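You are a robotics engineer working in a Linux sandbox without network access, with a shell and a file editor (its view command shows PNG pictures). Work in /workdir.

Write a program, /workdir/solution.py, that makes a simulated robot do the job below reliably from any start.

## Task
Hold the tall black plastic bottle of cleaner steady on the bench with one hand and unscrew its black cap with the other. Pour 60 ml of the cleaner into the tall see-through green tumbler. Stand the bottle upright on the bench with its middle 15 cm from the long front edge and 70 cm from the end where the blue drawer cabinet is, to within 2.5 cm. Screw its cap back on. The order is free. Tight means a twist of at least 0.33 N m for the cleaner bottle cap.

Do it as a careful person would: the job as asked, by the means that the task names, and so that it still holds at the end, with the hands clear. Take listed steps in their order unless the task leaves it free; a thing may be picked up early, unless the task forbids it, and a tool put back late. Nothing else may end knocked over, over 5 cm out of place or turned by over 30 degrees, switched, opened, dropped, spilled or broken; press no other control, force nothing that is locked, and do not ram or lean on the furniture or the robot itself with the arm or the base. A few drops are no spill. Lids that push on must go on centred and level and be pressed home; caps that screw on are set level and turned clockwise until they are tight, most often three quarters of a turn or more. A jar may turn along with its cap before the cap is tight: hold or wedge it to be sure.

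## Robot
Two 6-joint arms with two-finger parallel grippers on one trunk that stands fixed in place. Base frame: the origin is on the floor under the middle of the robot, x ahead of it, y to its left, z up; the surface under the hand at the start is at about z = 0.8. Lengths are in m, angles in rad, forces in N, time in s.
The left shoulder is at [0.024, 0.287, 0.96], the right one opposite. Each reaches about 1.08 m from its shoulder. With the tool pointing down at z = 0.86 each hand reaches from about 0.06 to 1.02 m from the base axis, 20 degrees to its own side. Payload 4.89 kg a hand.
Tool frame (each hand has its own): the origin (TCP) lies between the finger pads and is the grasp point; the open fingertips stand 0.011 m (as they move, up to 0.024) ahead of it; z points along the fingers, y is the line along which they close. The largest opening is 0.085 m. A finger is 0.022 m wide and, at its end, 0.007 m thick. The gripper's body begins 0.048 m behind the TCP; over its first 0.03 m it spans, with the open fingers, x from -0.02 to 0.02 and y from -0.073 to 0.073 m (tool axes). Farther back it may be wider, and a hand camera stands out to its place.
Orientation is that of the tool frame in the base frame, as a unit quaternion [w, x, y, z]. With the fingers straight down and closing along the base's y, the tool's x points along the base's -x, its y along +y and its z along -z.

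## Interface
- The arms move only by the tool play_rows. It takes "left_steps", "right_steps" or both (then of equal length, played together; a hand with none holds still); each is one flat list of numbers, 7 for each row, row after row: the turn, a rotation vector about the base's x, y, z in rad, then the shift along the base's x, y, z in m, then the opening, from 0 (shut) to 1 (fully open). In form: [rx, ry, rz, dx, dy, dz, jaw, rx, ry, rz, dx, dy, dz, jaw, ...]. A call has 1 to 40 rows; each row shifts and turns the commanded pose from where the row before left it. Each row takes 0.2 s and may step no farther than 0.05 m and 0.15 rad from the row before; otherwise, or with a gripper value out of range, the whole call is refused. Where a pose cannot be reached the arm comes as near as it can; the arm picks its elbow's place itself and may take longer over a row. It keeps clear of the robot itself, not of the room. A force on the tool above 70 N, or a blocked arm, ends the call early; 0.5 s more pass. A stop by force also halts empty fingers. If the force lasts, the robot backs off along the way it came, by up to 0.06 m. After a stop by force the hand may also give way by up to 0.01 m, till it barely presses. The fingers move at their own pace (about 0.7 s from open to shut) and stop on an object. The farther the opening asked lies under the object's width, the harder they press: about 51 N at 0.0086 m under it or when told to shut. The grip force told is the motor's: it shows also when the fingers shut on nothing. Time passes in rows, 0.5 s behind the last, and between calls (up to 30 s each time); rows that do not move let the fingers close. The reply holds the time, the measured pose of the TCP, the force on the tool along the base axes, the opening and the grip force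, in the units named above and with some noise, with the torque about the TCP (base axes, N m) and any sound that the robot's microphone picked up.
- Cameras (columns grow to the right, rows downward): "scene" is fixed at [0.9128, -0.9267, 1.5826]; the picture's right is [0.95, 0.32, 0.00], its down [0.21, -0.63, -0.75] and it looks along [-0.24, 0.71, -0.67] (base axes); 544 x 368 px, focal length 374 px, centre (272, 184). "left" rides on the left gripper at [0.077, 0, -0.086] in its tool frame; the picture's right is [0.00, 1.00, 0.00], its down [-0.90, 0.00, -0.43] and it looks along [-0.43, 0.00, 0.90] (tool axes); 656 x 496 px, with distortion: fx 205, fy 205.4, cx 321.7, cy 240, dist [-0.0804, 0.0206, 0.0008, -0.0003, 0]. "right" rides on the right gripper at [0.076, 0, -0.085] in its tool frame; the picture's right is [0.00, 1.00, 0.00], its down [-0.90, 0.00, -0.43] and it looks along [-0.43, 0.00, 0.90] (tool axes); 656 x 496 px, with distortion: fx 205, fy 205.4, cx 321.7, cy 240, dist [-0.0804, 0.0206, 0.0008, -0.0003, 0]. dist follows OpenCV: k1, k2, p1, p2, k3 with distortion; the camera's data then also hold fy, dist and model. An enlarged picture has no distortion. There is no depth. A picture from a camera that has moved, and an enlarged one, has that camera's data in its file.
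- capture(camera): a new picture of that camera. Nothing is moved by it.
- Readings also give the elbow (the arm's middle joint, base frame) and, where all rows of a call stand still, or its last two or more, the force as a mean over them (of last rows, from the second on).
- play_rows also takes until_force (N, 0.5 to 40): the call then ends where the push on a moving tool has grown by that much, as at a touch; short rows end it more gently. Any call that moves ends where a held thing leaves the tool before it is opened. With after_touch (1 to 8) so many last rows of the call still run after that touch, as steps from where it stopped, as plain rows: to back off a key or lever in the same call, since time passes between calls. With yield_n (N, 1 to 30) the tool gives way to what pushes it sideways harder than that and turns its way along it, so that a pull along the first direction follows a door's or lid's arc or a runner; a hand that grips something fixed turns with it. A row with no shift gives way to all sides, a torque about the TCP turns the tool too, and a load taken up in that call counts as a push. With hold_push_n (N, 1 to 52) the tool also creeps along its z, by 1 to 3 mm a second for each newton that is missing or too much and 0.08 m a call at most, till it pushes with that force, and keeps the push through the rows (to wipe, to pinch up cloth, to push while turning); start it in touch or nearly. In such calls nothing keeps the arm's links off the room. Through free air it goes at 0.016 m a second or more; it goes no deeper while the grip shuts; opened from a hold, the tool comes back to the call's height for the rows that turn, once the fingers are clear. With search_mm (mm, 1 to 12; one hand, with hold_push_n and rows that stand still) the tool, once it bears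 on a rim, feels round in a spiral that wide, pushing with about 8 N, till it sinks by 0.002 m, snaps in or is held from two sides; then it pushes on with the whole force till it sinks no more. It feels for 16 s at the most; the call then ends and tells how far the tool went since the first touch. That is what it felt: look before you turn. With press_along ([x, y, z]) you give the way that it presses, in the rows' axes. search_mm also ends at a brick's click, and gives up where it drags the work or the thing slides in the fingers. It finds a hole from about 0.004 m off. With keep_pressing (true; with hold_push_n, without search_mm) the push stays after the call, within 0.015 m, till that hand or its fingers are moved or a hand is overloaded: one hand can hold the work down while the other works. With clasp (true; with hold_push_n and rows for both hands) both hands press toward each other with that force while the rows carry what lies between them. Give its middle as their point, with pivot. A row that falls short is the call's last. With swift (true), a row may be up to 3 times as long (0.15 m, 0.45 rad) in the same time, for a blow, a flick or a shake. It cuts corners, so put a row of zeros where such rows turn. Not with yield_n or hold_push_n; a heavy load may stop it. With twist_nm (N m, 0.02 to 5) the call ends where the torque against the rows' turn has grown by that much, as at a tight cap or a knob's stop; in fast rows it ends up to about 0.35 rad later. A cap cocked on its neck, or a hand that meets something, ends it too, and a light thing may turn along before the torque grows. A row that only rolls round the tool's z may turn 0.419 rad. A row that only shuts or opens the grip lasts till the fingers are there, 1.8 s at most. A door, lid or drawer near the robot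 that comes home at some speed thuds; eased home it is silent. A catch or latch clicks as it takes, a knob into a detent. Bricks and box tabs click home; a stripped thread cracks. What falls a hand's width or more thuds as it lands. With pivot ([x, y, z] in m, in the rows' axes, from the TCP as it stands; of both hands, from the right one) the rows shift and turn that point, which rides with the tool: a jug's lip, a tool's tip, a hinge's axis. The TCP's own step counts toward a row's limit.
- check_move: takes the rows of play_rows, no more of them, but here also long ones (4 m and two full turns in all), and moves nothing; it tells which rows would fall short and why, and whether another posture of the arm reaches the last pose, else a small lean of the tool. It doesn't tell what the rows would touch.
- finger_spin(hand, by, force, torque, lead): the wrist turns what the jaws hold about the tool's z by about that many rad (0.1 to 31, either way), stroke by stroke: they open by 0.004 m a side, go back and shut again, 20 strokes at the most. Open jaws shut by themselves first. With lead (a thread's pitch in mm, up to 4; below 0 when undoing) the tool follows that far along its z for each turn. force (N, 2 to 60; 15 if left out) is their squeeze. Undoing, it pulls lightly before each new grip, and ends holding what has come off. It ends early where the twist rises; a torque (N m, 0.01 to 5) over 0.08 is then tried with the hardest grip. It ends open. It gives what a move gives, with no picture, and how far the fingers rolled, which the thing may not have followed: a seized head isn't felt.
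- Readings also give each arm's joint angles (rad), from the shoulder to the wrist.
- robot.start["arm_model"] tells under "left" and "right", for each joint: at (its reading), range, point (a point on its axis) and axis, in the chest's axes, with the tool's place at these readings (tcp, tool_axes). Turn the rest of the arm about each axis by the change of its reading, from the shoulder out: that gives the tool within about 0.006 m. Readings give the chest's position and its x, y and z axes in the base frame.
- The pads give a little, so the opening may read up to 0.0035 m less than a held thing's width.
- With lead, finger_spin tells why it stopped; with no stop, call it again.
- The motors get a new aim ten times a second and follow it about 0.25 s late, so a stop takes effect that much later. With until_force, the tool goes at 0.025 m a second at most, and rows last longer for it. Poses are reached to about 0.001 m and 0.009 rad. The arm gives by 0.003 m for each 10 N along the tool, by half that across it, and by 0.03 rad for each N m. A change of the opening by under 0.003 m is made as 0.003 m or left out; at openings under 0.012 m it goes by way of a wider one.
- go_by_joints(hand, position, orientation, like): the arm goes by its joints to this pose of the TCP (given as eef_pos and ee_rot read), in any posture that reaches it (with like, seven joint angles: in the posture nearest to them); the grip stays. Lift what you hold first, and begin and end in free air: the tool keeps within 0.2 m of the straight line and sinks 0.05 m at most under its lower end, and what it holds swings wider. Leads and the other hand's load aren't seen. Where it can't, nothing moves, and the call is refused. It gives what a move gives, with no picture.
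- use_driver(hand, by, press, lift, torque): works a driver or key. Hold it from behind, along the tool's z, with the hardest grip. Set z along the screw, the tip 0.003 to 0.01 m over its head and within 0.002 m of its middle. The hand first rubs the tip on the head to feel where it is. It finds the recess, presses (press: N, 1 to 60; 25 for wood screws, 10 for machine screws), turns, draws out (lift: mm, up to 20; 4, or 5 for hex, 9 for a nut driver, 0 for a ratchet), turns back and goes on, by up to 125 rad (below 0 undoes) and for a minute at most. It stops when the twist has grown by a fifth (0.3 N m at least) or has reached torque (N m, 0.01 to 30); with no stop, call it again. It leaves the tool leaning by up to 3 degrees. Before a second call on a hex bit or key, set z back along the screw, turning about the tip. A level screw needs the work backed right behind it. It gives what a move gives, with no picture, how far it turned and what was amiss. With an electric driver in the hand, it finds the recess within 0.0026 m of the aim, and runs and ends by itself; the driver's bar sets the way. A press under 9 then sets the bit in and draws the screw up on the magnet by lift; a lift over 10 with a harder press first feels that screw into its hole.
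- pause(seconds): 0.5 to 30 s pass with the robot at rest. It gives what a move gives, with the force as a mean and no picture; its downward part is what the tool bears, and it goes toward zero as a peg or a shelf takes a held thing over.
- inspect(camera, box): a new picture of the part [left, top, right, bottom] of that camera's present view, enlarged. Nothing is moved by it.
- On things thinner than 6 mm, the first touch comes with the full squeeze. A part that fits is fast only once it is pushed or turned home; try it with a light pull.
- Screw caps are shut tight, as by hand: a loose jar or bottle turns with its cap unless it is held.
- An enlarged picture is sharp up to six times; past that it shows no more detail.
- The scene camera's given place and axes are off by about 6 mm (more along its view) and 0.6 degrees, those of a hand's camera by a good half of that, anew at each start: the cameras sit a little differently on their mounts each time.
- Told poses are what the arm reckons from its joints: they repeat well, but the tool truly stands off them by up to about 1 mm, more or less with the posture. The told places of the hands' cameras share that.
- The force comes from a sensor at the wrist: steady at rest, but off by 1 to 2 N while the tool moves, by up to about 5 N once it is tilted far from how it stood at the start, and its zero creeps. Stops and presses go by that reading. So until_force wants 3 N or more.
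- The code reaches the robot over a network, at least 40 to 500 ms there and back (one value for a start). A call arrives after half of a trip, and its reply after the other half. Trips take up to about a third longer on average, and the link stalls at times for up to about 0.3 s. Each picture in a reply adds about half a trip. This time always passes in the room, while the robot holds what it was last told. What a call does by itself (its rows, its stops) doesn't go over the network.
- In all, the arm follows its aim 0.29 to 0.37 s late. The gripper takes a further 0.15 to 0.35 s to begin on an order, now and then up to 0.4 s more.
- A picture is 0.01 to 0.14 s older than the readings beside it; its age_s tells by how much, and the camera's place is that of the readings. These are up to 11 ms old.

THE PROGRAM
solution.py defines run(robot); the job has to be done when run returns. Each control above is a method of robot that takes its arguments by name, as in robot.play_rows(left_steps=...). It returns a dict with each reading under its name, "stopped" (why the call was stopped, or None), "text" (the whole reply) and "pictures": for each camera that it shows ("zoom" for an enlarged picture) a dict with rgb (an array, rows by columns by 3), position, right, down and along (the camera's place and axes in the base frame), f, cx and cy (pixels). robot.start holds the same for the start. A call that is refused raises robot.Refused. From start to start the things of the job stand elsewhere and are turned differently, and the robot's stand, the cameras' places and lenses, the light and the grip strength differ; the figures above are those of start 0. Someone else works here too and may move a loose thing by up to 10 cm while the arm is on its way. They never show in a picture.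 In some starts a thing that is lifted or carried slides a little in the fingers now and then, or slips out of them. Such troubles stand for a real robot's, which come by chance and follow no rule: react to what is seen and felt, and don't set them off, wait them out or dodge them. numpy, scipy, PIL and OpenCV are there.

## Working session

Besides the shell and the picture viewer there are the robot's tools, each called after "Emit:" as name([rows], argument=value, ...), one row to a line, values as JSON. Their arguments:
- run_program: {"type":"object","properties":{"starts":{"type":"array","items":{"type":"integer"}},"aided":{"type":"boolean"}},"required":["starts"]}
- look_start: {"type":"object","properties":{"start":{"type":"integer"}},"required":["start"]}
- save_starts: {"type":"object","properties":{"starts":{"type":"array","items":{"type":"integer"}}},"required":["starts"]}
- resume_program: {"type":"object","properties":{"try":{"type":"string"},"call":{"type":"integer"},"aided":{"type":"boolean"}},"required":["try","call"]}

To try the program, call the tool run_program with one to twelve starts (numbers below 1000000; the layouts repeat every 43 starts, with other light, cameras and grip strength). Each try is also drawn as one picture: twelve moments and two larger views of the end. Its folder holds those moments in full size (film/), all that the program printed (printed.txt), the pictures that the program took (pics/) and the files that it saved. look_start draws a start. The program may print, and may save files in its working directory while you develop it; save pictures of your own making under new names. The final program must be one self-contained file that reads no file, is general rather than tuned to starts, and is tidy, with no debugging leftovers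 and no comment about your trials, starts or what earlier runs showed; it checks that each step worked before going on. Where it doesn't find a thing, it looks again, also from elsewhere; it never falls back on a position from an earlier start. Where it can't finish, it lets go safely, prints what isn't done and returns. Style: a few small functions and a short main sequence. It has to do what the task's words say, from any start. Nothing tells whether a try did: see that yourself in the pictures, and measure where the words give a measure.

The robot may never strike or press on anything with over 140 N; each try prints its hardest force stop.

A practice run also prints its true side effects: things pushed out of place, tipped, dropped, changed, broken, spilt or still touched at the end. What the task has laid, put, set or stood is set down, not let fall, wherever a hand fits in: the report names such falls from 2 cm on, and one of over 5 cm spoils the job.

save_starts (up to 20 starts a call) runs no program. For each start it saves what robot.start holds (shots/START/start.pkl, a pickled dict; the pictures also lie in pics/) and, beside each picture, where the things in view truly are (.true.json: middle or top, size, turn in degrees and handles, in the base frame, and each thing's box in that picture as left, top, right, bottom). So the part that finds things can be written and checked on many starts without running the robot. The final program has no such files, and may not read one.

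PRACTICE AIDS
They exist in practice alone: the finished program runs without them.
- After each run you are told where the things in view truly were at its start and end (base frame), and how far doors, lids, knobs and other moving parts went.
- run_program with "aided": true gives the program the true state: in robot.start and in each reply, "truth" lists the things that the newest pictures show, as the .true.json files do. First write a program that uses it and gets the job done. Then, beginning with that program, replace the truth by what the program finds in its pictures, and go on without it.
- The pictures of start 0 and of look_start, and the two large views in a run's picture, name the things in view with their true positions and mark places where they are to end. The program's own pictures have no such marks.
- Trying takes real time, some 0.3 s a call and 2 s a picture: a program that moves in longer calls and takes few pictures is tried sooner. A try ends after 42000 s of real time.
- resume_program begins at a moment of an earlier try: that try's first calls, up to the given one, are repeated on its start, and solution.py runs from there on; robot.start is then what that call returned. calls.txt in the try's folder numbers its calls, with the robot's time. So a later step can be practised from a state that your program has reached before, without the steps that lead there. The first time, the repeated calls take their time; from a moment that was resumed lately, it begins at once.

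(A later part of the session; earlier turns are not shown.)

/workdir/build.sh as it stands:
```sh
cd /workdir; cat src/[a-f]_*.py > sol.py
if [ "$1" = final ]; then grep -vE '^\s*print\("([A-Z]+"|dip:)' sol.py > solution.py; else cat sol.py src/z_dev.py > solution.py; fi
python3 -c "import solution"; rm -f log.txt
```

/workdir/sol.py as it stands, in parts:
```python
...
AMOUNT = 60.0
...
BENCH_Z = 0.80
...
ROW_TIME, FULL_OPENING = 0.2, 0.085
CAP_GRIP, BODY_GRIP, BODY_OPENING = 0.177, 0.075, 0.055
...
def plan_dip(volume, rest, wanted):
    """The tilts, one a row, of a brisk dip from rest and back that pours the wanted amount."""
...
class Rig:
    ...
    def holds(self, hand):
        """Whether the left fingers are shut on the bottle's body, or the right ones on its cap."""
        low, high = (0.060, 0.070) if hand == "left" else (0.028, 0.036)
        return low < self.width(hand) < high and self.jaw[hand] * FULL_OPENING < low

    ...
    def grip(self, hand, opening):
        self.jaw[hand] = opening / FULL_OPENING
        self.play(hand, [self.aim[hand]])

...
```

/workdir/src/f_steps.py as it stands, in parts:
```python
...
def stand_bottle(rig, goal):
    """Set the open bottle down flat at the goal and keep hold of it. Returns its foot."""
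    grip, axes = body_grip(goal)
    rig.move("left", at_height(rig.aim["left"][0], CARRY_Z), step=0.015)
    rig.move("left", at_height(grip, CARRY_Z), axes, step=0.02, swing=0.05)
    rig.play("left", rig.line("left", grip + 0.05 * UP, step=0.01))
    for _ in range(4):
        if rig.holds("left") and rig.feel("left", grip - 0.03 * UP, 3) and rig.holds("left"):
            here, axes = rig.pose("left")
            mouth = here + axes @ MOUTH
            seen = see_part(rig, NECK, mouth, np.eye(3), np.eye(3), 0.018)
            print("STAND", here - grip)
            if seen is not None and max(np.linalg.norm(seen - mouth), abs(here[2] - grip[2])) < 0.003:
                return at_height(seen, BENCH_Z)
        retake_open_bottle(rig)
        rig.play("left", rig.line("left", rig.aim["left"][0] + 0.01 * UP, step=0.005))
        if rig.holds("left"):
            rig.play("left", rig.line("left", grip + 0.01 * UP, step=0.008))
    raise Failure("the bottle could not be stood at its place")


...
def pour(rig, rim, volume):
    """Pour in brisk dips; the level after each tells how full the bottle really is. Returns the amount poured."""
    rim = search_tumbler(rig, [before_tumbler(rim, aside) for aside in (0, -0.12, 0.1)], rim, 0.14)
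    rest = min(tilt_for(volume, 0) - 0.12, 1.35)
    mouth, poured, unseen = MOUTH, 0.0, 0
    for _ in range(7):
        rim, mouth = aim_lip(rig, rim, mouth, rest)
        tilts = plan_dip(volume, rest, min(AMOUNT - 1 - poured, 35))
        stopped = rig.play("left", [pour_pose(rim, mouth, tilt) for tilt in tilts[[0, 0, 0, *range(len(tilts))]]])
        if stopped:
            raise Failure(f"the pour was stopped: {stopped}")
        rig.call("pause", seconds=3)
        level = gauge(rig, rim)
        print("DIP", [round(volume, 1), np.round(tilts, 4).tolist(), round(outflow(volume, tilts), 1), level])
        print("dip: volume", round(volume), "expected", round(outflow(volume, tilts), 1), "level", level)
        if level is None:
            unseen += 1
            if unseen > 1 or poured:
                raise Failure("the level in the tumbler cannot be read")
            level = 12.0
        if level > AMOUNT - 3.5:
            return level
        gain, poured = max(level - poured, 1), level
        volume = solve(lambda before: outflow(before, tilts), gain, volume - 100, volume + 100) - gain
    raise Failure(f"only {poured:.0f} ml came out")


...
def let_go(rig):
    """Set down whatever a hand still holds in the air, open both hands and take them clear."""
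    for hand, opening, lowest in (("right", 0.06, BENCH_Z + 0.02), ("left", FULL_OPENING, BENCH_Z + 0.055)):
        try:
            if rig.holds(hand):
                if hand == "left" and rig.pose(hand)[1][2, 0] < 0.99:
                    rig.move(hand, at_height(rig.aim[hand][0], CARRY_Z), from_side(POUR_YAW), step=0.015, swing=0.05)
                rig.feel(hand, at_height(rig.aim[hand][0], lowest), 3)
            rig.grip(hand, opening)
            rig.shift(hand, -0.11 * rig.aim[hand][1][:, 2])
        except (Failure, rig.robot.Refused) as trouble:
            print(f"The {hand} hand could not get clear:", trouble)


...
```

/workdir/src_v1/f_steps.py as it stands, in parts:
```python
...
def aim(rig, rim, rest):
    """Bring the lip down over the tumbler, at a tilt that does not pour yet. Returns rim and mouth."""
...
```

View /workdir/v/a.png

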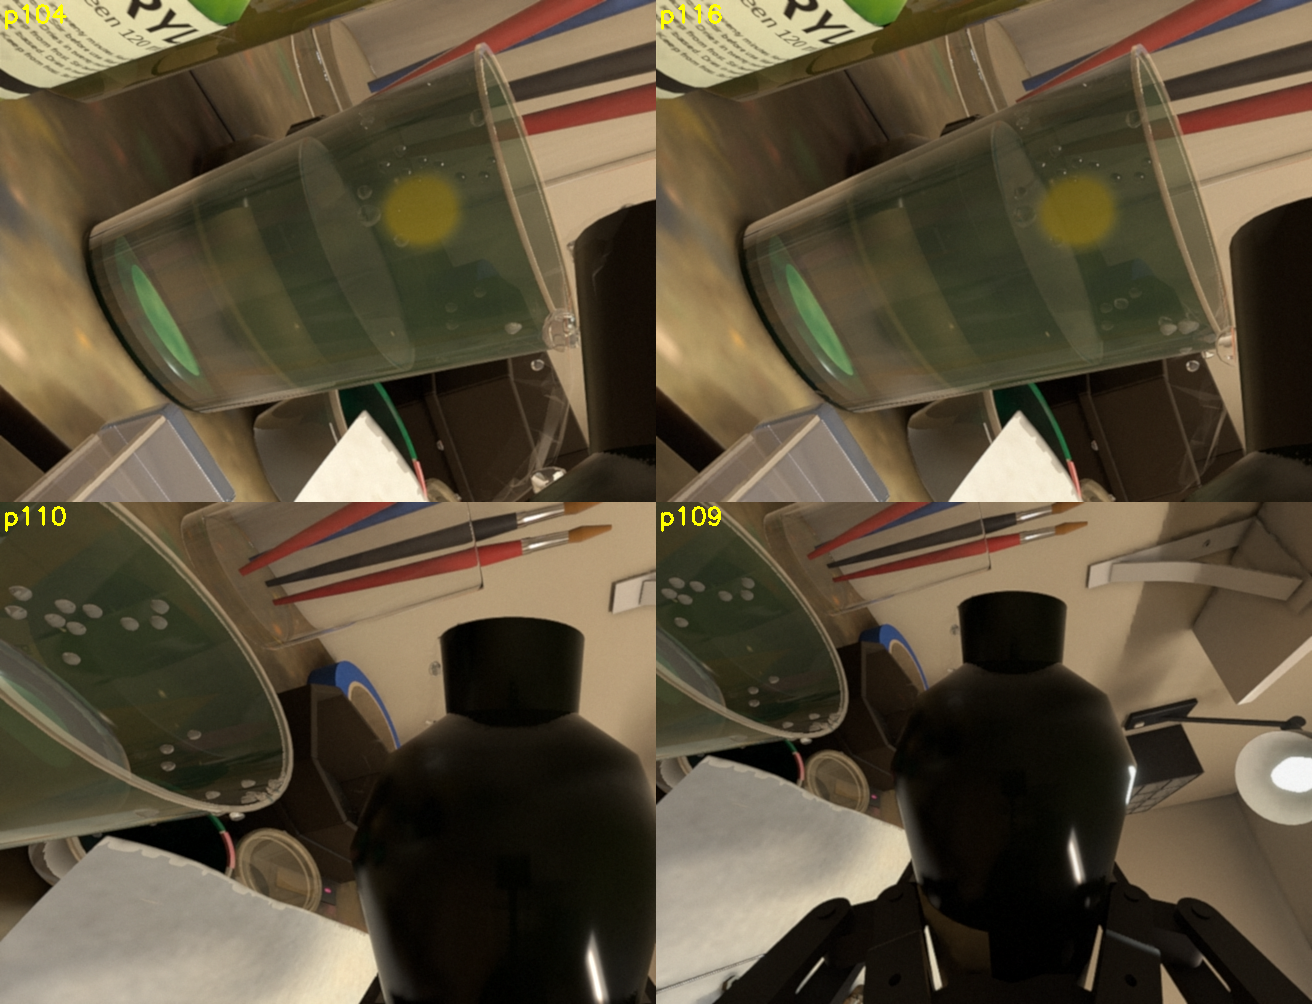

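```bash
cd /workdir; python3 - <<'E'
p='src/f_steps.py'; s=open(p).read()
s=s.replace('''        tilts = plan_dip(volume, rest, min(AMOUNT - 1 - poured, 35))
''','''        tilts = plan_dip(volume, rest, min(AMOUNT - 0.5 - poured, 42 if poured else 35))
''')
s=s.replace('''            if seen is not None and max(np.linalg.norm(seen - mouth), abs(here[2] - grip[2])) < 0.003:''',
'''            if seen is not None and np.linalg.norm(seen - mouth) < 0.004 and abs(here[2] - grip[2]) < 0.003:''')
s=s.replace('''    for hand, opening, lowest in (("right", 0.06, BENCH_Z + 0.02), ("left", FULL_OPENING, BENCH_Z + 0.055)):
        try:
            if rig.holds(hand):
''','''    for hand, opening, lowest in (("right", 0.06, BENCH_Z + 0.02), ("left", FULL_OPENING, BENCH_Z + 0.055)):
        try:
            if rig.holds(hand) and rig.aim[hand][0][2] > BENCH_Z + BODY_GRIP + 0.003:
''')
open(p,'w').write(s)
E
sh build.sh
```

```text
(no output)
```

Emit:
run_program(starts=[10,11,12,13,14,15,16,17,18,19,20,21], aided=true)

```text
start 10: the program ran to its end; ended at 360 s after 136 calls; force stops 0; side effects: none; picture: runs/021_start10/film.png
truly, at the start (base frame, m): cleaner bottle middle [0.596, -0.084, 0.882], turned 139.0 degrees; rinse tumbler middle [0.947, 0.019, 0.846], turned -90.0 degrees; front bench strip top [0.53, -0.15, 0.8], turned -90.0 degrees; cleaner bottle cap middle [0.596, -0.084, 0.962], turned 139.0 degrees; air valve middle [0.786, -0.031, 0.806], turned 51.0 degrees; needle case middle [0.834, 0.045, 0.808], turned 69.0 degrees; airbrush handle middle [0.757, -0.076, 0.806], turned -6.0 degrees
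truly, at the end (base frame, m): cleaner bottle middle [0.535, -0.239, 0.882], turned 123.0 degrees; rinse tumbler middle [0.947, 0.019, 0.846], turned -90.0 degrees; front bench strip top [0.53, -0.15, 0.8], turned -90.0 degrees; cleaner bottle cap middle [0.535, -0.239, 0.962], turned 139.0 degrees; airbrush handle middle [0.757, -0.076, 0.806], turned -6.0 degrees; big cleaning brush middle [0.789, -0.23, 0.804], turned -4.0 degrees; small cleaning brush middle [0.774, -0.217, 0.803], turned -51.0 degrees; airbrush body middle [0.806, -0.097, 0.808], turned 101.0 degrees; air valve middle [0.786, -0.031, 0.806], turned 51.0 degrees; small plastic cup middle [0.817, -0.152, 0.816], turned -90.0 degrees; spring guide middle [0.806, -0.047, 0.805], turned 9.0 degrees; paper towel middle [0.825, -0.131, 0.803], its own corners [[0.7, 0.006, 0.8], [0.697, -0.248, 0.8], [0.949, -0.277, 0.8], [0.944, -0.01, 0.833]], 100% lying open; chuck nut middle [0.814, -0.025, 0.804], turned 179.0 degrees; needle guide middle [0.829, -0.039, 0.803], turned -174.0 degrees; wooden clay tool middle [0.824, -0.299, 0.805], turned -94.0 degrees; needle spring middle [0.842, -0.047, 0.803], turned 8.0 degrees
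truly, parts that move: turntable plate turns from 0 (shut) to 360 (open) degrees: 0 at the start, 0 to 0 on the way, 0 at the end; spray trigger slides from 0 (shut) to 3 (open) mm: -0 at the start, -0 to -0 on the way, -0 at the end; regulator knob turns from 0 (shut) to 280 (open) degrees: 0 at the start, 0 to 0 on the way, 0 at the end; compressor power key slides from 0 (shut) to 2 (open) mm: -0 at the start, -0 to -0 on the way, -0 at the end; pliers handle turns from 0 (shut) to 28 (open) degrees: -0 at the start, -0 to -0 on the way, -0 at the end
dip: volume 185 expected 35.0 level 45.96199379668852
dip: volume 154 expected 13.5 level 60.70167946037568
Poured 61 ml.
Done.

start 11: the program ran to its end; ended at 344 s after 147 calls; force stops 0; side effects: none; picture: runs/021_start11/film.png
truly, at the start (base frame, m): cleaner bottle middle [0.499, -0.01, 0.882], turned -166.0 degrees; rinse tumbler middle [0.847, 0.118, 0.846], turned -90.0 degrees; front bench strip top [0.43, -0.05, 0.8], turned -90.0 degrees; cleaner bottle cap middle [0.499, -0.01, 0.962], turned -166.0 degrees; spout cap middle [0.818, -0.365, 0.931], turned -90.0 degrees; green paint jar cap middle [0.847, 0.186, 0.872], turned -15.0 degrees; needle case middle [0.734, 0.144, 0.808], turned 69.0 degrees; blue paint bottle cap middle [0.865, 0.295, 0.865], turned -90.0 degrees; wooden clay tool middle [0.724, -0.199, 0.805], turned -94.0 degrees; teal paint bottle cap middle [0.889, 0.161, 0.897], turned -90.0 degrees; sculpting spatula middle [0.739, -0.228, 0.802], turned -84.0 degrees; steel pick middle [0.731, -0.217, 0.803], turned -85.0 degrees; air valve middle [0.686, 0.069, 0.806], turned 51.0 degrees; pliers handle middle [0.754, -0.248, 0.806], turned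 to -0.0 degrees (shut 0.0, open 28.0); spray trigger middle [0.725, 0.55, 0.897], slid to -0.0 (shut 0.0, open 0.003); pliers middle [0.747, -0.264, 0.805], turned -73.0 degrees
truly, at the end (base frame, m): cleaner bottle middle [0.434, -0.147, 0.882], turned -165.0 degrees; rinse tumbler middle [0.847, 0.118, 0.846], turned -90.0 degrees; front bench strip top [0.43, -0.05, 0.8], turned -90.0 degrees; cleaner bottle cap middle [0.434, -0.147, 0.962], turned -164.0 degrees; airbrush handle middle [0.657, 0.024, 0.806], turned -6.0 degrees; big cleaning brush middle [0.689, -0.13, 0.804], turned -4.0 degrees; small cleaning brush middle [0.674, -0.117, 0.803], turned -51.0 degrees; airbrush body middle [0.706, 0.003, 0.808], turned 101.0 degrees; small plastic cup middle [0.717, -0.053, 0.816], turned -49.0 degrees; air valve middle [0.686, 0.069, 0.806], turned 51.0 degrees; spring guide middle [0.706, 0.052, 0.805], turned 9.0 degrees; paper towel middle [0.725, -0.032, 0.803], its own corners [[0.6, 0.106, 0.8], [0.597, -0.148, 0.8], [0.849, -0.177, 0.8], [0.844, 0.09, 0.833]], 100% lying open; wooden clay tool middle [0.724, -0.199, 0.805], turned -94.0 degrees; needle guide middle [0.729, 0.061, 0.803], turned -174.0 degrees; blue paintbrush middle [0.739, -0.136, 0.803], turned -58.0 degrees; steel pick middle [0.731, -0.217, 0.803], turned -85.0 degrees
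truly, parts that move: pliers handle turns from 0 (shut) to 28 (open) degrees: -0 at the start, -0 to -0 on the way, -0 at the end; spray trigger slides from 0 (shut) to 3 (open) mm: -0 at the start, -0 to -0 on the way, -0 at the end; turntable plate turns from 0 (shut) to 360 (open) degrees: 0 at the start, 0 to 0 on the way, 0 at the end; regulator knob turns from 0 (shut) to 280 (open) degrees: 0 at the start, 0 to 0 on the way, 0 at the end; compressor power key slides from 0 (shut) to 2 (open) mm: -0 at the start, -0 to -0 on the way, -0 at the end; drain lever turns from 0 (shut) to 90 (open) degrees: -0 at the start, -0 to -0 on the way, -0 at the end
dip: volume 234 expected 35.0 level 41.97171332906617
dip: volume 201 expected 17.5 level 58.79233751207622
Poured 59 ml.
Done.

start 12: the program ran to its end; ended at 363 s after 196 calls; force stops 0; side effects: none; picture: runs/021_start12/film.png
truly, at the start (base frame, m): cleaner bottle middle [0.494, 0.044, 0.882], turned -79.0 degrees; rinse tumbler middle [0.897, 0.168, 0.846], turned -90.0 degrees; front bench strip top [0.48, 0.0, 0.8], turned -90.0 degrees; cleaner bottle cap middle [0.494, 0.044, 0.962], turned -79.0 degrees; spout cap middle [0.868, -0.315, 0.931], turned -90.0 degrees
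truly, at the end (base frame, m): cleaner bottle middle [0.481, -0.096, 0.882], turned -93.0 degrees; rinse tumbler middle [0.897, 0.168, 0.846], turned -90.0 degrees; front bench strip top [0.48, 0.0, 0.8], turned -90.0 degrees; cleaner bottle cap middle [0.49, -0.286, 0.806], turned -73.0 degrees; airbrush handle middle [0.707, 0.074, 0.806], turned -6.0 degrees; big cleaning brush middle [0.739, -0.08, 0.804], turned -4.0 degrees; small cleaning brush middle [0.724, -0.067, 0.803], turned -51.0 degrees; airbrush body middle [0.756, 0.053, 0.808], turned 101.0 degrees; wooden clay tool middle [0.774, -0.149, 0.805], turned -94.0 degrees; sculpting spatula middle [0.789, -0.178, 0.802], turned -84.0 degrees; air valve middle [0.736, 0.119, 0.806], turned 51.0 degrees; small plastic cup middle [0.767, -0.003, 0.816], turned 107.0 degrees; steel pick middle [0.781, -0.167, 0.803], turned -85.0 degrees; pliers handle middle [0.804, -0.198, 0.806], turned to -0.0 degrees (shut 0.0, open 28.0); pliers middle [0.797, -0.214, 0.805], turned -73.0 degrees; paper towel middle [0.775, 0.018, 0.803], its own corners [[0.65, 0.156, 0.8], [0.647, -0.098, 0.8], [0.899, -0.127, 0.8], [0.894, 0.14, 0.833]], 100% lying open
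truly, parts that move: turntable plate turns from 0 (shut) to 360 (open) degrees: 0 at the start, 0 to 0 on the way, 0 at the end; regulator knob turns from 0 (shut) to 280 (open) degrees: 0 at the start, 0 to 0 on the way, 0 at the end; pliers handle turns from 0 (shut) to 28 (open) degrees: -0 at the start, -0 to -0 on the way, -0 at the end; spray trigger slides from 0 (shut) to 3 (open) mm: -0 at the start, -0 to -0 on the way, -0 at the end
dip: volume 237 expected 35.0 level 37.35797832258429
dip: volume 203 expected 22.1 level 55.29756003598049
dip: volume 177 expected 4.2 level 59.608257307695546
Poured 60 ml.
Trouble: the bottle could not be stood at its place
Not done: standing the bottle at its place, screwing the cap on.

start 13: the program ran to its end; ended at 384 s after 172 calls; force stops 0; side effects: none; picture: runs/021_start13/film.png
truly, at the start (base frame, m): cleaner bottle middle [0.534, -0.058, 0.882], turned -96.0 degrees; rinse tumbler middle [0.947, 0.068, 0.846], turned -90.0 degrees; front bench strip top [0.53, -0.1, 0.8], turned -90.0 degrees; cleaner bottle cap middle [0.534, -0.058, 0.962], turned -96.0 degrees
truly, at the end (base frame, m): cleaner bottle middle [0.536, -0.205, 0.882], turned -93.0 degrees; rinse tumbler middle [0.947, 0.068, 0.846], turned -90.0 degrees; front bench strip top [0.53, -0.1, 0.8], turned -90.0 degrees; cleaner bottle cap middle [0.536, -0.383, 0.806], turned -96.0 degrees; airbrush handle middle [0.757, -0.026, 0.806], turned -6.0 degrees; big cleaning brush middle [0.789, -0.18, 0.804], turned -4.0 degrees; small cleaning brush middle [0.774, -0.167, 0.803], turned -51.0 degrees; airbrush body middle [0.806, -0.047, 0.808], turned 101.0 degrees; small plastic cup middle [0.817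, -0.102, 0.816], turned -90.0 degrees; wooden clay tool middle [0.824, -0.249, 0.805], turned -94.0 degrees; air valve middle [0.786, 0.019, 0.806], turned 51.0 degrees; sculpting spatula middle [0.839, -0.278, 0.802], turned -84.0 degrees; steel pick middle [0.831, -0.267, 0.803], turned -85.0 degrees; paper towel middle [0.825, -0.082, 0.803], its own corners [[0.7, 0.056, 0.8], [0.697, -0.198, 0.8], [0.949, -0.227, 0.8], [0.944, 0.04, 0.833]], 100% lying open; pliers handle middle [0.854, -0.298, 0.806], turned to -0.0 degrees (shut 0.0, open 28.0); pliers middle [0.847, -0.314, 0.805], turned -73.0 degrees
truly, parts that move: turntable plate turns from 0 (shut) to 360 (open) degrees: 0 at the start, 0 to 0 on the way, 0 at the end; spray trigger slides from 0 (shut) to 3 (open) mm: -0 at the start, -0 to -0 on the way, -0 at the end; regulator knob turns from 0 (shut) to 280 (open) degrees: 0 at the start, 0 to 0 on the way, 0 at the end; compressor power key slides from 0 (shut) to 2 (open) mm: -0 at the start, -0 to -0 on the way, -0 at the end; pliers handle turns from 0 (shut) to 28 (open) degrees: -0 at the start, -0 to -0 on the way, -0 at the end
dip: volume 196 expected 35.0 level 44.704637064849585
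dip: volume 165 expected 14.8 level 58.25036136756674
Poured 58 ml.
Trouble: the bottle could not be stood at its place
Not done: standing the bottle at its place, screwing the cap on.

start 14: the program ran to its end; ended at 324 s after 134 calls; force stops 0; side effects: none; picture: runs/021_start14/film.png
truly, at the start (base frame, m): cleaner bottle middle [0.542, 0.08, 0.882], turned 123.0 degrees; rinse tumbler middle [0.947, 0.219, 0.846], turned -90.0 degrees; front bench strip top [0.53, 0.05, 0.8], turned -90.0 degrees; cleaner bottle cap middle [0.542, 0.08, 0.962], turned 123.0 degrees
truly, at the end (base frame, m): cleaner bottle middle [0.532, -0.048, 0.882], turned 122.0 degrees; rinse tumbler middle [0.947, 0.219, 0.846], turned -90.0 degrees; front bench strip top [0.53, 0.05, 0.8], turned -90.0 degrees; cleaner bottle cap middle [0.532, -0.048, 0.962], turned 125.0 degrees; airbrush handle middle [0.757, 0.124, 0.806], turned -6.0 degrees; big cleaning brush middle [0.789, -0.03, 0.804], turned -4.0 degrees; small cleaning brush middle [0.774, -0.017, 0.803], turned -51.0 degrees; airbrush body middle [0.806, 0.103, 0.808], turned 101.0 degrees; air valve middle [0.786, 0.169, 0.806], turned 51.0 degrees; small plastic cup middle [0.817, 0.047, 0.816], turned -49.0 degrees; spring guide middle [0.806, 0.152, 0.805], turned 9.0 degrees; paper towel middle [0.825, 0.069, 0.803], its own corners [[0.7, 0.206, 0.8], [0.697, -0.048, 0.8], [0.949, -0.077, 0.8], [0.944, 0.19, 0.833]], 100% lying open; wooden clay tool middle [0.824, -0.099, 0.805], turned -94.0 degrees; needle guide middle [0.829, 0.161, 0.803], turned -174.0 degrees; blue paintbrush middle [0.839, -0.036, 0.803], turned -58.0 degrees; steel pick middle [0.831, -0.117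, 0.803], turned -85.0 degrees
truly, parts that move: turntable plate turns from 0 (shut) to 360 (open) degrees: 0 at the start, 0 to 0 on the way, 0 at the end; pliers handle turns from 0 (shut) to 28 (open) degrees: -0 at the start, -0 to -0 on the way, -0 at the end; regulator knob turns from 0 (shut) to 280 (open) degrees: 0 at the start, 0 to 0 on the way, 0 at the end; spray trigger slides from 0 (shut) to 3 (open) mm: -0 at the start, -0 to -0 on the way, -0 at the end
dip: volume 176 expected 35.0 level 51.60769541393605
dip: volume 146 expected 7.9 level 62.35369792127955
Poured 62 ml.
Done.

start 15: the program ran to its end; ended at 324 s after 164 calls; force stops 0; side effects: none; picture: runs/021_start15/film.png
truly, at the start (base frame, m): cleaner bottle middle [0.471, -0.044, 0.882], turned 39.0 degrees; rinse tumbler middle [0.847, 0.068, 0.846], turned -90.0 degrees; front bench strip top [0.43, -0.1, 0.8], turned -90.0 degrees; cleaner bottle cap middle [0.471, -0.044, 0.962], turned 39.0 degrees; spout cap middle [0.818, -0.415, 0.931], turned -90.0 degrees; wooden clay tool middle [0.724, -0.249, 0.805], turned -94.0 degrees; needle case middle [0.734, 0.094, 0.808], turned 69.0 degrees; sculpting spatula middle [0.739, -0.278, 0.802], turned -84.0 degrees; steel pick middle [0.731, -0.267, 0.803], turned -85.0 degrees; small cleaning brush middle [0.674, -0.167, 0.803], turned -51.0 degrees; pliers handle middle [0.754, -0.298, 0.806], turned to -0.0 degrees (shut 0.0, open 28.0); big cleaning brush middle [0.689, -0.18, 0.804], turned -4.0 degrees; air valve middle [0.686, 0.019, 0.806], turned 51.0 degrees; pliers middle [0.747, -0.314, 0.805], turned -73.0 degrees; green paint jar cap middle [0.847, 0.136, 0.872], turned -15.0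 degrees; airbrush handle middle [0.657, -0.026, 0.806], turned -6.0 degrees
truly, at the end (base frame, m): cleaner bottle middle [0.433, -0.2, 0.882], turned 51.0 degrees; rinse tumbler middle [0.847, 0.068, 0.846], turned -90.0 degrees; front bench strip top [0.43, -0.1, 0.8], turned -90.0 degrees; cleaner bottle cap middle [0.433, -0.2, 0.962], turned 40.0 degrees; airbrush handle middle [0.657, -0.026, 0.806], turned -6.0 degrees; big cleaning brush middle [0.689, -0.18, 0.804], turned -4.0 degrees; small cleaning brush middle [0.674, -0.167, 0.803], turned -51.0 degrees; airbrush body middle [0.706, -0.047, 0.808], turned 101.0 degrees; air valve middle [0.686, 0.019, 0.806], turned 51.0 degrees; small plastic cup middle [0.717, -0.102, 0.816], turned -90.0 degrees; spring guide middle [0.706, 0.002, 0.805], turned 9.0 degrees; paper towel middle [0.725, -0.082, 0.802], its own corners [[0.6, 0.056, 0.8], [0.597, -0.198, 0.8], [0.849, -0.227, 0.8], [0.843, 0.04, 0.834]], 100% lying open; wooden clay tool middle [0.724, -0.249, 0.805], turned -94.0 degrees; needle guide middle [0.729, 0.011, 0.803], turned -174.0 degrees; blue paintbrush middle [0.739, -0.186, 0.803], turned -58.0 degrees; steel pick middle [0.731, -0.267, 0.803], turned -85.0 degrees
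truly, parts that move: pliers handle turns from 0 (shut) to 28 (open) degrees: -0 at the start, -0 to -0 on the way, -0 at the end; turntable plate turns from 0 (shut) to 360 (open) degrees: 0 at the start, 0 to 0 on the way, 0 at the end; spray trigger slides from 0 (shut) to 3 (open) mm: -0 at the start, -0 to -0 on the way, -0 at the end; regulator knob turns from 0 (shut) to 280 (open) degrees: 0 at the start, 0 to 0 on the way, 0 at the end; drain lever turns from 0 (shut) to 90 (open) degrees: -0 at the start, -0 to -0 on the way, -0 at the end; compressor power key slides from 0 (shut) to 2 (open) mm: -0 at the start, -0 to -0 on the way, -0 at the end
dip: volume 230 expected 35.0 level 24.967871166863855
dip: volume 190 expected 34.5 level 56.36582225900067
dip: volume 154 expected 3.1 level 61.52590290321387
Poured 62 ml.
Done.

start 16: the program ran to its end; ended at 295 s after 156 calls; force stops 0; side effects: none; picture: runs/021_start16/film.png
truly, at the start (base frame, m): cleaner bottle middle [0.551, -0.019, 0.882], turned -149.0 degrees; rinse tumbler middle [0.947, 0.118, 0.846], turned -90.0 degrees; front bench strip top [0.53, -0.05, 0.8], turned -90.0 degrees; cleaner bottle cap middle [0.551, -0.019, 0.962], turned -149.0 degrees
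truly, at the end (base frame, m): cleaner bottle middle [0.536, -0.142, 0.882], turned -157.0 degrees; rinse tumbler middle [0.947, 0.118, 0.846], turned -90.0 degrees; front bench strip top [0.53, -0.05, 0.8], turned -90.0 degrees; cleaner bottle cap middle [0.547, -0.335, 0.806], turned -150.0 degrees; airbrush handle middle [0.757, 0.024, 0.806], turned -6.0 degrees; wooden clay tool middle [0.824, -0.199, 0.805], turned -94.0 degrees; sculpting spatula middle [0.839, -0.228, 0.802], turned -84.0 degrees; steel pick middle [0.831, -0.217, 0.803], turned -85.0 degrees; pliers handle middle [0.854, -0.248, 0.806], turned to -0.0 degrees (shut 0.0, open 28.0); pliers middle [0.847, -0.264, 0.805], turned -73.0 degrees; air valve middle [0.786, 0.069, 0.806], turned 51.0 degrees; small cleaning brush middle [0.774, -0.117, 0.803], turned -51.0 degrees; airbrush body middle [0.806, 0.003, 0.808], turned 101.0 degrees; big cleaning brush middle [0.789, -0.13, 0.804], turned -4.0 degrees; small plastic cup middle [0.817, -0.052, 0.816], turned -90.0 degrees; paper towel middle [0.825, -0.032, 0.803], its own corners [[0.7, 0.106, 0.8], [0.697, -0.148, 0.8], [0.949, -0.177, 0.8], [0.944, 0.09, 0.833]], 100% lying open
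truly, parts that move: turntable plate turns from 0 (shut) to 360 (open) degrees: 0 at the start, 0 to 0 on the way, 0 at the end; pliers handle turns from 0 (shut) to 28 (open) degrees: -0 at the start, -0 to -0 on the way, -0 at the end; regulator knob turns from 0 (shut) to 280 (open) degrees: 0 at the start, 0 to 0 on the way, 0 at the end; spray trigger slides from 0 (shut) to 3 (open) mm: -0 at the start, -0 to -0 on the way, -0 at the end
dip: volume 193 expected 35.0 level 26.737124138699524
dip: volume 155 expected 32.8 level 59.33588958399653
Poured 59 ml.
Trouble: the open bottle is not found standing
Not done: standing the bottle at its place, screwing the cap on.

start 17: the program ran to its end; ended at 331 s after 155 calls; force stops 0; side effects: none; picture: runs/021_start17/film.png
truly, at the start (base frame, m): cleaner bottle middle [0.502, 0.035, 0.882], turned -148.0 degrees; rinse tumbler middle [0.847, 0.168, 0.846], turned -90.0 degrees; front bench strip top [0.43, 0.0, 0.8], turned -90.0 degrees; cleaner bottle cap middle [0.502, 0.035, 0.962], turned -148.0 degrees; spout cap middle [0.818, -0.315, 0.931], turned -90.0 degrees; wooden clay tool middle [0.724, -0.149, 0.805], turned -94.0 degrees; small cleaning brush middle [0.674, -0.067, 0.803], turned -51.0 degrees; big cleaning brush middle [0.689, -0.08, 0.804], turned -4.0 degrees; steel pick middle [0.731, -0.167, 0.803], turned -85.0 degrees; sculpting spatula middle [0.739, -0.178, 0.802], turned -84.0 degrees; pliers handle middle [0.754, -0.198, 0.806], turned to -0.0 degrees (shut 0.0, open 28.0); pliers middle [0.747, -0.214, 0.805], turned -73.0 degrees; small plastic cup middle [0.717, -0.002, 0.816], turned -90.0 degrees; air valve middle [0.686, 0.119, 0.806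], turned 51.0 degrees; airbrush handle middle [0.657, 0.074, 0.806], turned -6.0 degrees; needle case middle [0.734, 0.194, 0.808], turned 69.0 degrees
truly, at the end (base frame, m): cleaner bottle middle [0.435, -0.099, 0.882], turned -134.0 degrees; rinse tumbler middle [0.847, 0.168, 0.846], turned -90.0 degrees; front bench strip top [0.43, 0.0, 0.8], turned -90.0 degrees; cleaner bottle cap middle [0.435, -0.099, 0.962], turned -142.0 degrees; airbrush handle middle [0.657, 0.074, 0.806], turned -6.0 degrees; big cleaning brush middle [0.689, -0.08, 0.804], turned -4.0 degrees; small cleaning brush middle [0.674, -0.067, 0.803], turned -51.0 degrees; airbrush body middle [0.706, 0.053, 0.808], turned 101.0 degrees; small plastic cup middle [0.717, -0.002, 0.816], turned -90.0 degrees; air valve middle [0.686, 0.119, 0.806], turned 51.0 degrees; spring guide middle [0.706, 0.102, 0.805], turned 9.0 degrees; paper towel middle [0.725, 0.018, 0.803], its own corners [[0.6, 0.156, 0.8], [0.597, -0.098, 0.8], [0.849, -0.127, 0.8], [0.844, 0.14, 0.833]], 100% lying open; wooden clay tool middle [0.724, -0.149, 0.805], turned -94.0 degrees; needle guide middle [0.729, 0.111, 0.803], turned -174.0 degrees; blue paintbrush middle [0.739, -0.086, 0.803], turned -58.0 degrees; steel pick middle [0.731, -0.167, 0.803], turned -85.0 degrees
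truly, parts that move: pliers handle turns from 0 (shut) to 28 (open) degrees: -0 at the start, -0 to -0 on the way, -0 at the end; turntable plate turns from 0 (shut) to 360 (open) degrees: 0 at the start, 0 to 0 on the way, 0 at the end; spray trigger slides from 0 (shut) to 3 (open) mm: -0 at the start, -0 to -0 on the way, -0 at the end; drain lever turns from 0 (shut) to 90 (open) degrees: -0 at the start, -0 to -0 on the way, -0 at the end; regulator knob turns from 0 (shut) to 280 (open) degrees: 0 at the start, 0 to 0 on the way, 0 at the end; compressor power key slides from 0 (shut) to 2 (open) mm: -0 at the start, -0 to -0 on the way, -0 at the end
dip: volume 225 expected 35.0 level 52.3919806558599
dip: volume 195 expected 7.1 level 60.42773066155519
Poured 60 ml.
Done.

start 18: the program ran to its end; ended at 466 s after 224 calls; force stops 0; side effects: none; picture: runs/021_start18/film.png
truly, at the start (base frame, m): cleaner bottle middle [0.536, 0.049, 0.882], turned 130.0 degrees; rinse tumbler middle [0.897, 0.168, 0.846], turned -90.0 degrees; front bench strip top [0.48, 0.0, 0.8], turned -90.0 degrees; cleaner bottle cap middle [0.536, 0.049, 0.962], turned 130.0 degrees; wooden clay tool middle [0.774, -0.149, 0.805], turned -94.0 degrees; small cleaning brush middle [0.724, -0.067, 0.803], turned -51.0 degrees; big cleaning brush middle [0.739, -0.08, 0.804], turned -4.0 degrees; spout cap middle [0.868, -0.315, 0.931], turned -90.0 degrees; steel pick middle [0.781, -0.167, 0.803], turned -85.0 degrees; sculpting spatula middle [0.789, -0.178, 0.802], turned -84.0 degrees; pliers handle middle [0.804, -0.198, 0.806], turned to -0.0 degrees (shut 0.0, open 28.0); pliers middle [0.797, -0.214, 0.805], turned -73.0 degrees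; small plastic cup middle [0.767, -0.002, 0.816], turned -90.0 degrees
truly, at the end (base frame, m): cleaner bottle middle [0.492, -0.098, 0.882], turned 122.0 degrees; rinse tumbler middle [0.897, 0.168, 0.846], turned -90.0 degrees; front bench strip top [0.48, 0.0, 0.8], turned -90.0 degrees; cleaner bottle cap middle [0.492, -0.098, 0.962], turned 132.0 degrees; airbrush handle middle [0.707, 0.074, 0.806], turned -6.0 degrees; big cleaning brush middle [0.739, -0.08, 0.804], turned -4.0 degrees; small cleaning brush middle [0.724, -0.067, 0.803], turned -51.0 degrees; airbrush body middle [0.756, 0.053, 0.808], turned 101.0 degrees; small plastic cup middle [0.767, -0.002, 0.816], turned -90.0 degrees; air valve middle [0.736, 0.119, 0.806], turned 51.0 degrees; spring guide middle [0.756, 0.102, 0.805], turned 9.0 degrees; paper towel middle [0.775, 0.018, 0.803], its own corners [[0.65, 0.156, 0.8], [0.647, -0.098, 0.8], [0.899, -0.127, 0.8], [0.894, 0.14, 0.833]], 100% lying open; wooden clay tool middle [0.774, -0.149, 0.805], turned -94.0 degrees; needle guide middle [0.779, 0.111, 0.803], turned -174.0 degrees; blue paintbrush middle [0.789, -0.086, 0.803], turned -58.0 degrees; steel pick middle [0.781, -0.167, 0.803], turned -85.0 degrees
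truly, parts that move: pliers handle turns from 0 (shut) to 28 (open) degrees: -0 at the start, -0 to -0 on the way, -0 at the end; turntable plate turns from 0 (shut) to 360 (open) degrees: 0 at the start, 0 to 0 on the way, 0 at the end; regulator knob turns from 0 (shut) to 280 (open) degrees: 0 at the start, 0 to 0 on the way, 0 at the end; spray trigger slides from 0 (shut) to 3 (open) mm: -0 at the start, -0 to -0 on the way, -0 at the end
Taking the bottle again: the right hand did not get to [ 0.49 -0.1   0.99]: stopped in row 6 (right hand): the held thing left the tool; the commanded pose is now the measured one
dip: volume 266 expected 35.0 level 27.406473403633328
dip: volume 227 expected 32.1 level 55.830909475431476
dip: volume 193 expected 3.7 level 60.70167946037568
Poured 61 ml.
Done.

start 19: the program ran to its end; ended at 322 s after 136 calls; force stops 0; side effects: none; picture: runs/021_start19/film.png
truly, at the start (base frame, m): cleaner bottle middle [0.6, -0.11, 0.882], turned -57.0 degrees; rinse tumbler middle [0.997, 0.018, 0.846], turned -90.0 degrees; front bench strip top [0.58, -0.15, 0.8], turned -90.0 degrees; cleaner bottle cap middle [0.6, -0.11, 0.962], turned -57.0 degrees
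truly, at the end (base frame, m): cleaner bottle middle [0.577, -0.25, 0.882], turned -57.0 degrees; rinse tumbler middle [0.997, 0.018, 0.846], turned -90.0 degrees; front bench strip top [0.58, -0.15, 0.8], turned -90.0 degrees; cleaner bottle cap middle [0.577, -0.25, 0.962], turned -56.0 degrees; airbrush handle middle [0.807, -0.076, 0.806], turned -6.0 degrees; big cleaning brush middle [0.839, -0.23, 0.804], turned -4.0 degrees; small cleaning brush middle [0.824, -0.217, 0.803], turned -51.0 degrees; airbrush body middle [0.856, -0.097, 0.808], turned 101.0 degrees; small plastic cup middle [0.867, -0.152, 0.816], turned -90.0 degrees; air valve middle [0.836, -0.031, 0.806], turned 51.0 degrees; spring guide middle [0.856, -0.048, 0.805], turned 9.0 degrees; paper towel middle [0.875, -0.132, 0.802], its own corners [[0.75, 0.006, 0.8], [0.747, -0.248, 0.8], [0.999, -0.277, 0.8], [0.993, -0.01, 0.833]], 100% lying open; chuck nut middle [0.864, -0.025, 0.804], turned 179.0 degrees; wooden clay tool middle [0.874, -0.299, 0.805], turned -94.0 degrees; needle guide middle [0.879, -0.039, 0.803], turned -174.0 degrees; needle spring middle [0.892, -0.047, 0.803], turned 8.0 degrees
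truly, parts that move: turntable plate turns from 0 (shut) to 360 (open) degrees: 0 at the start, 0 to 0 on the way, 0 at the end; spray trigger slides from 0 (shut) to 3 (open) mm: -0 at the start, -0 to -0 on the way, -0 at the end; pliers handle turns from 0 (shut) to 28 (open) degrees: -0 at the start, -0 to -0 on the way, -0 at the end
dip: volume 216 expected 35.0 level 46.21460390504197
dip: volume 185 expected 13.3 level 61.801437352898574
Poured 62 ml.
Done.

start 20: the program ran to its end; ended at 297 s after 136 calls; force stops 0; side effects: none; picture: runs/021_start20/film.png
truly, at the start (base frame, m): cleaner bottle middle [0.57, -0.102, 0.882], turned -74.0 degrees; rinse tumbler middle [0.947, 0.019, 0.846], turned -90.0 degrees; front bench strip top [0.53, -0.15, 0.8], turned -90.0 degrees; cleaner bottle cap middle [0.57, -0.102, 0.962], turned -74.0 degrees
truly, at the end (base frame, m): cleaner bottle middle [0.535, -0.249, 0.882], turned -74.0 degrees; rinse tumbler middle [0.947, 0.019, 0.846], turned -90.0 degrees; front bench strip top [0.53, -0.15, 0.8], turned -90.0 degrees; cleaner bottle cap middle [0.535, -0.249, 0.962], turned -69.0 degrees; airbrush handle middle [0.757, -0.076, 0.806], turned -6.0 degrees; big cleaning brush middle [0.789, -0.23, 0.804], turned -4.0 degrees; small cleaning brush middle [0.774, -0.217, 0.803], turned -51.0 degrees; airbrush body middle [0.806, -0.097, 0.808], turned 101.0 degrees; small plastic cup middle [0.817, -0.152, 0.816], turned -90.0 degrees; air valve middle [0.786, -0.031, 0.806], turned 51.0 degrees; spring guide middle [0.806, -0.047, 0.805], turned 9.0 degrees; paper towel middle [0.825, -0.131, 0.803], its own corners [[0.7, 0.006, 0.8], [0.697, -0.248, 0.8], [0.949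, -0.277, 0.8], [0.944, -0.01, 0.833]], 100% lying open; chuck nut middle [0.814, -0.025, 0.804], turned 179.0 degrees; wooden clay tool middle [0.824, -0.299, 0.805], turned -94.0 degrees; needle guide middle [0.829, -0.039, 0.803], turned -174.0 degrees; needle spring middle [0.842, -0.047, 0.803], turned 8.0 degrees
truly, parts that move: turntable plate turns from 0 (shut) to 360 (open) degrees: 0 at the start, 0 to 0 on the way, 0 at the end; spray trigger slides from 0 (shut) to 3 (open) mm: -0 at the start, -0 to -0 on the way, -0 at the end; regulator knob turns from 0 (shut) to 280 (open) degrees: 0 at the start, 0 to 0 on the way, 0 at the end; pliers handle turns from 0 (shut) to 28 (open) degrees: -0 at the start, -0 to -0 on the way, -0 at the end; compressor power key slides from 0 (shut) to 2 (open) mm: -0 at the start, -0 to -0 on the way, -0 at the end
dip: volume 188 expected 35.0 level 52.130165504958626
dip: volume 159 expected 7.4 level 59.88101987119905
Poured 60 ml.
Done.

start 21: the program ran to its end; ended at 307 s after 141 calls; force stops 0; side effects: none; picture: runs/021_start21/film.png
truly, at the start (base frame, m): cleaner bottle middle [0.504, 0.068, 0.882], turned 155.0 degrees; rinse tumbler middle [0.897, 0.168, 0.846], turned -90.0 degrees; front bench strip top [0.48, 0.0, 0.8], turned -90.0 degrees; cleaner bottle cap middle [0.504, 0.068, 0.962], turned 155.0 degrees
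truly, at the end (base frame, m): cleaner bottle middle [0.484, -0.101, 0.882], turned 159.0 degrees; rinse tumbler middle [0.897, 0.168, 0.846], turned -90.0 degrees; front bench strip top [0.48, 0.0, 0.8], turned -90.0 degrees; cleaner bottle cap middle [0.484, -0.101, 0.962], turned 157.0 degrees; airbrush handle middle [0.707, 0.074, 0.806], turned -6.0 degrees; big cleaning brush middle [0.739, -0.08, 0.804], turned -4.0 degrees; small cleaning brush middle [0.724, -0.067, 0.803], turned -51.0 degrees; airbrush body middle [0.756, 0.053, 0.808], turned 101.0 degrees; small plastic cup middle [0.767, -0.002, 0.816], turned -90.0 degrees; air valve middle [0.736, 0.119, 0.806], turned 51.0 degrees; spring guide middle [0.756, 0.102, 0.805], turned 9.0 degrees; paper towel middle [0.775, 0.018, 0.803], its own corners [[0.65, 0.156, 0.8], [0.647, -0.098, 0.8], [0.899, -0.127, 0.8], [0.894, 0.14, 0.833]], 100% lying open; wooden clay tool middle [0.774, -0.149, 0.805], turned -94.0 degrees; needle guide middle [0.779, 0.111, 0.803], turned -174.0 degrees; blue paintbrush middle [0.789, -0.086, 0.803], turned -58.0 degrees; steel pick middle [0.781, -0.167, 0.803], turned -85.0 degrees
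truly, parts that move: turntable plate turns from 0 (shut) to 360 (open) degrees: 0 at the start, 0 to 0 on the way, 0 at the end; regulator knob turns from 0 (shut) to 280 (open) degrees: 0 at the start, 0 to 0 on the way, 0 at the end; pliers handle turns from 0 (shut) to 28 (open) degrees: -0 at the start, -0 to -0 on the way, -0 at the end; spray trigger slides from 0 (shut) to 3 (open) mm: -0 at the start, -0 to -0 on the way, -0 at the end
Trouble: the bottle's open neck is not seen in the left hand
Not done: pouring 60 ml.
```

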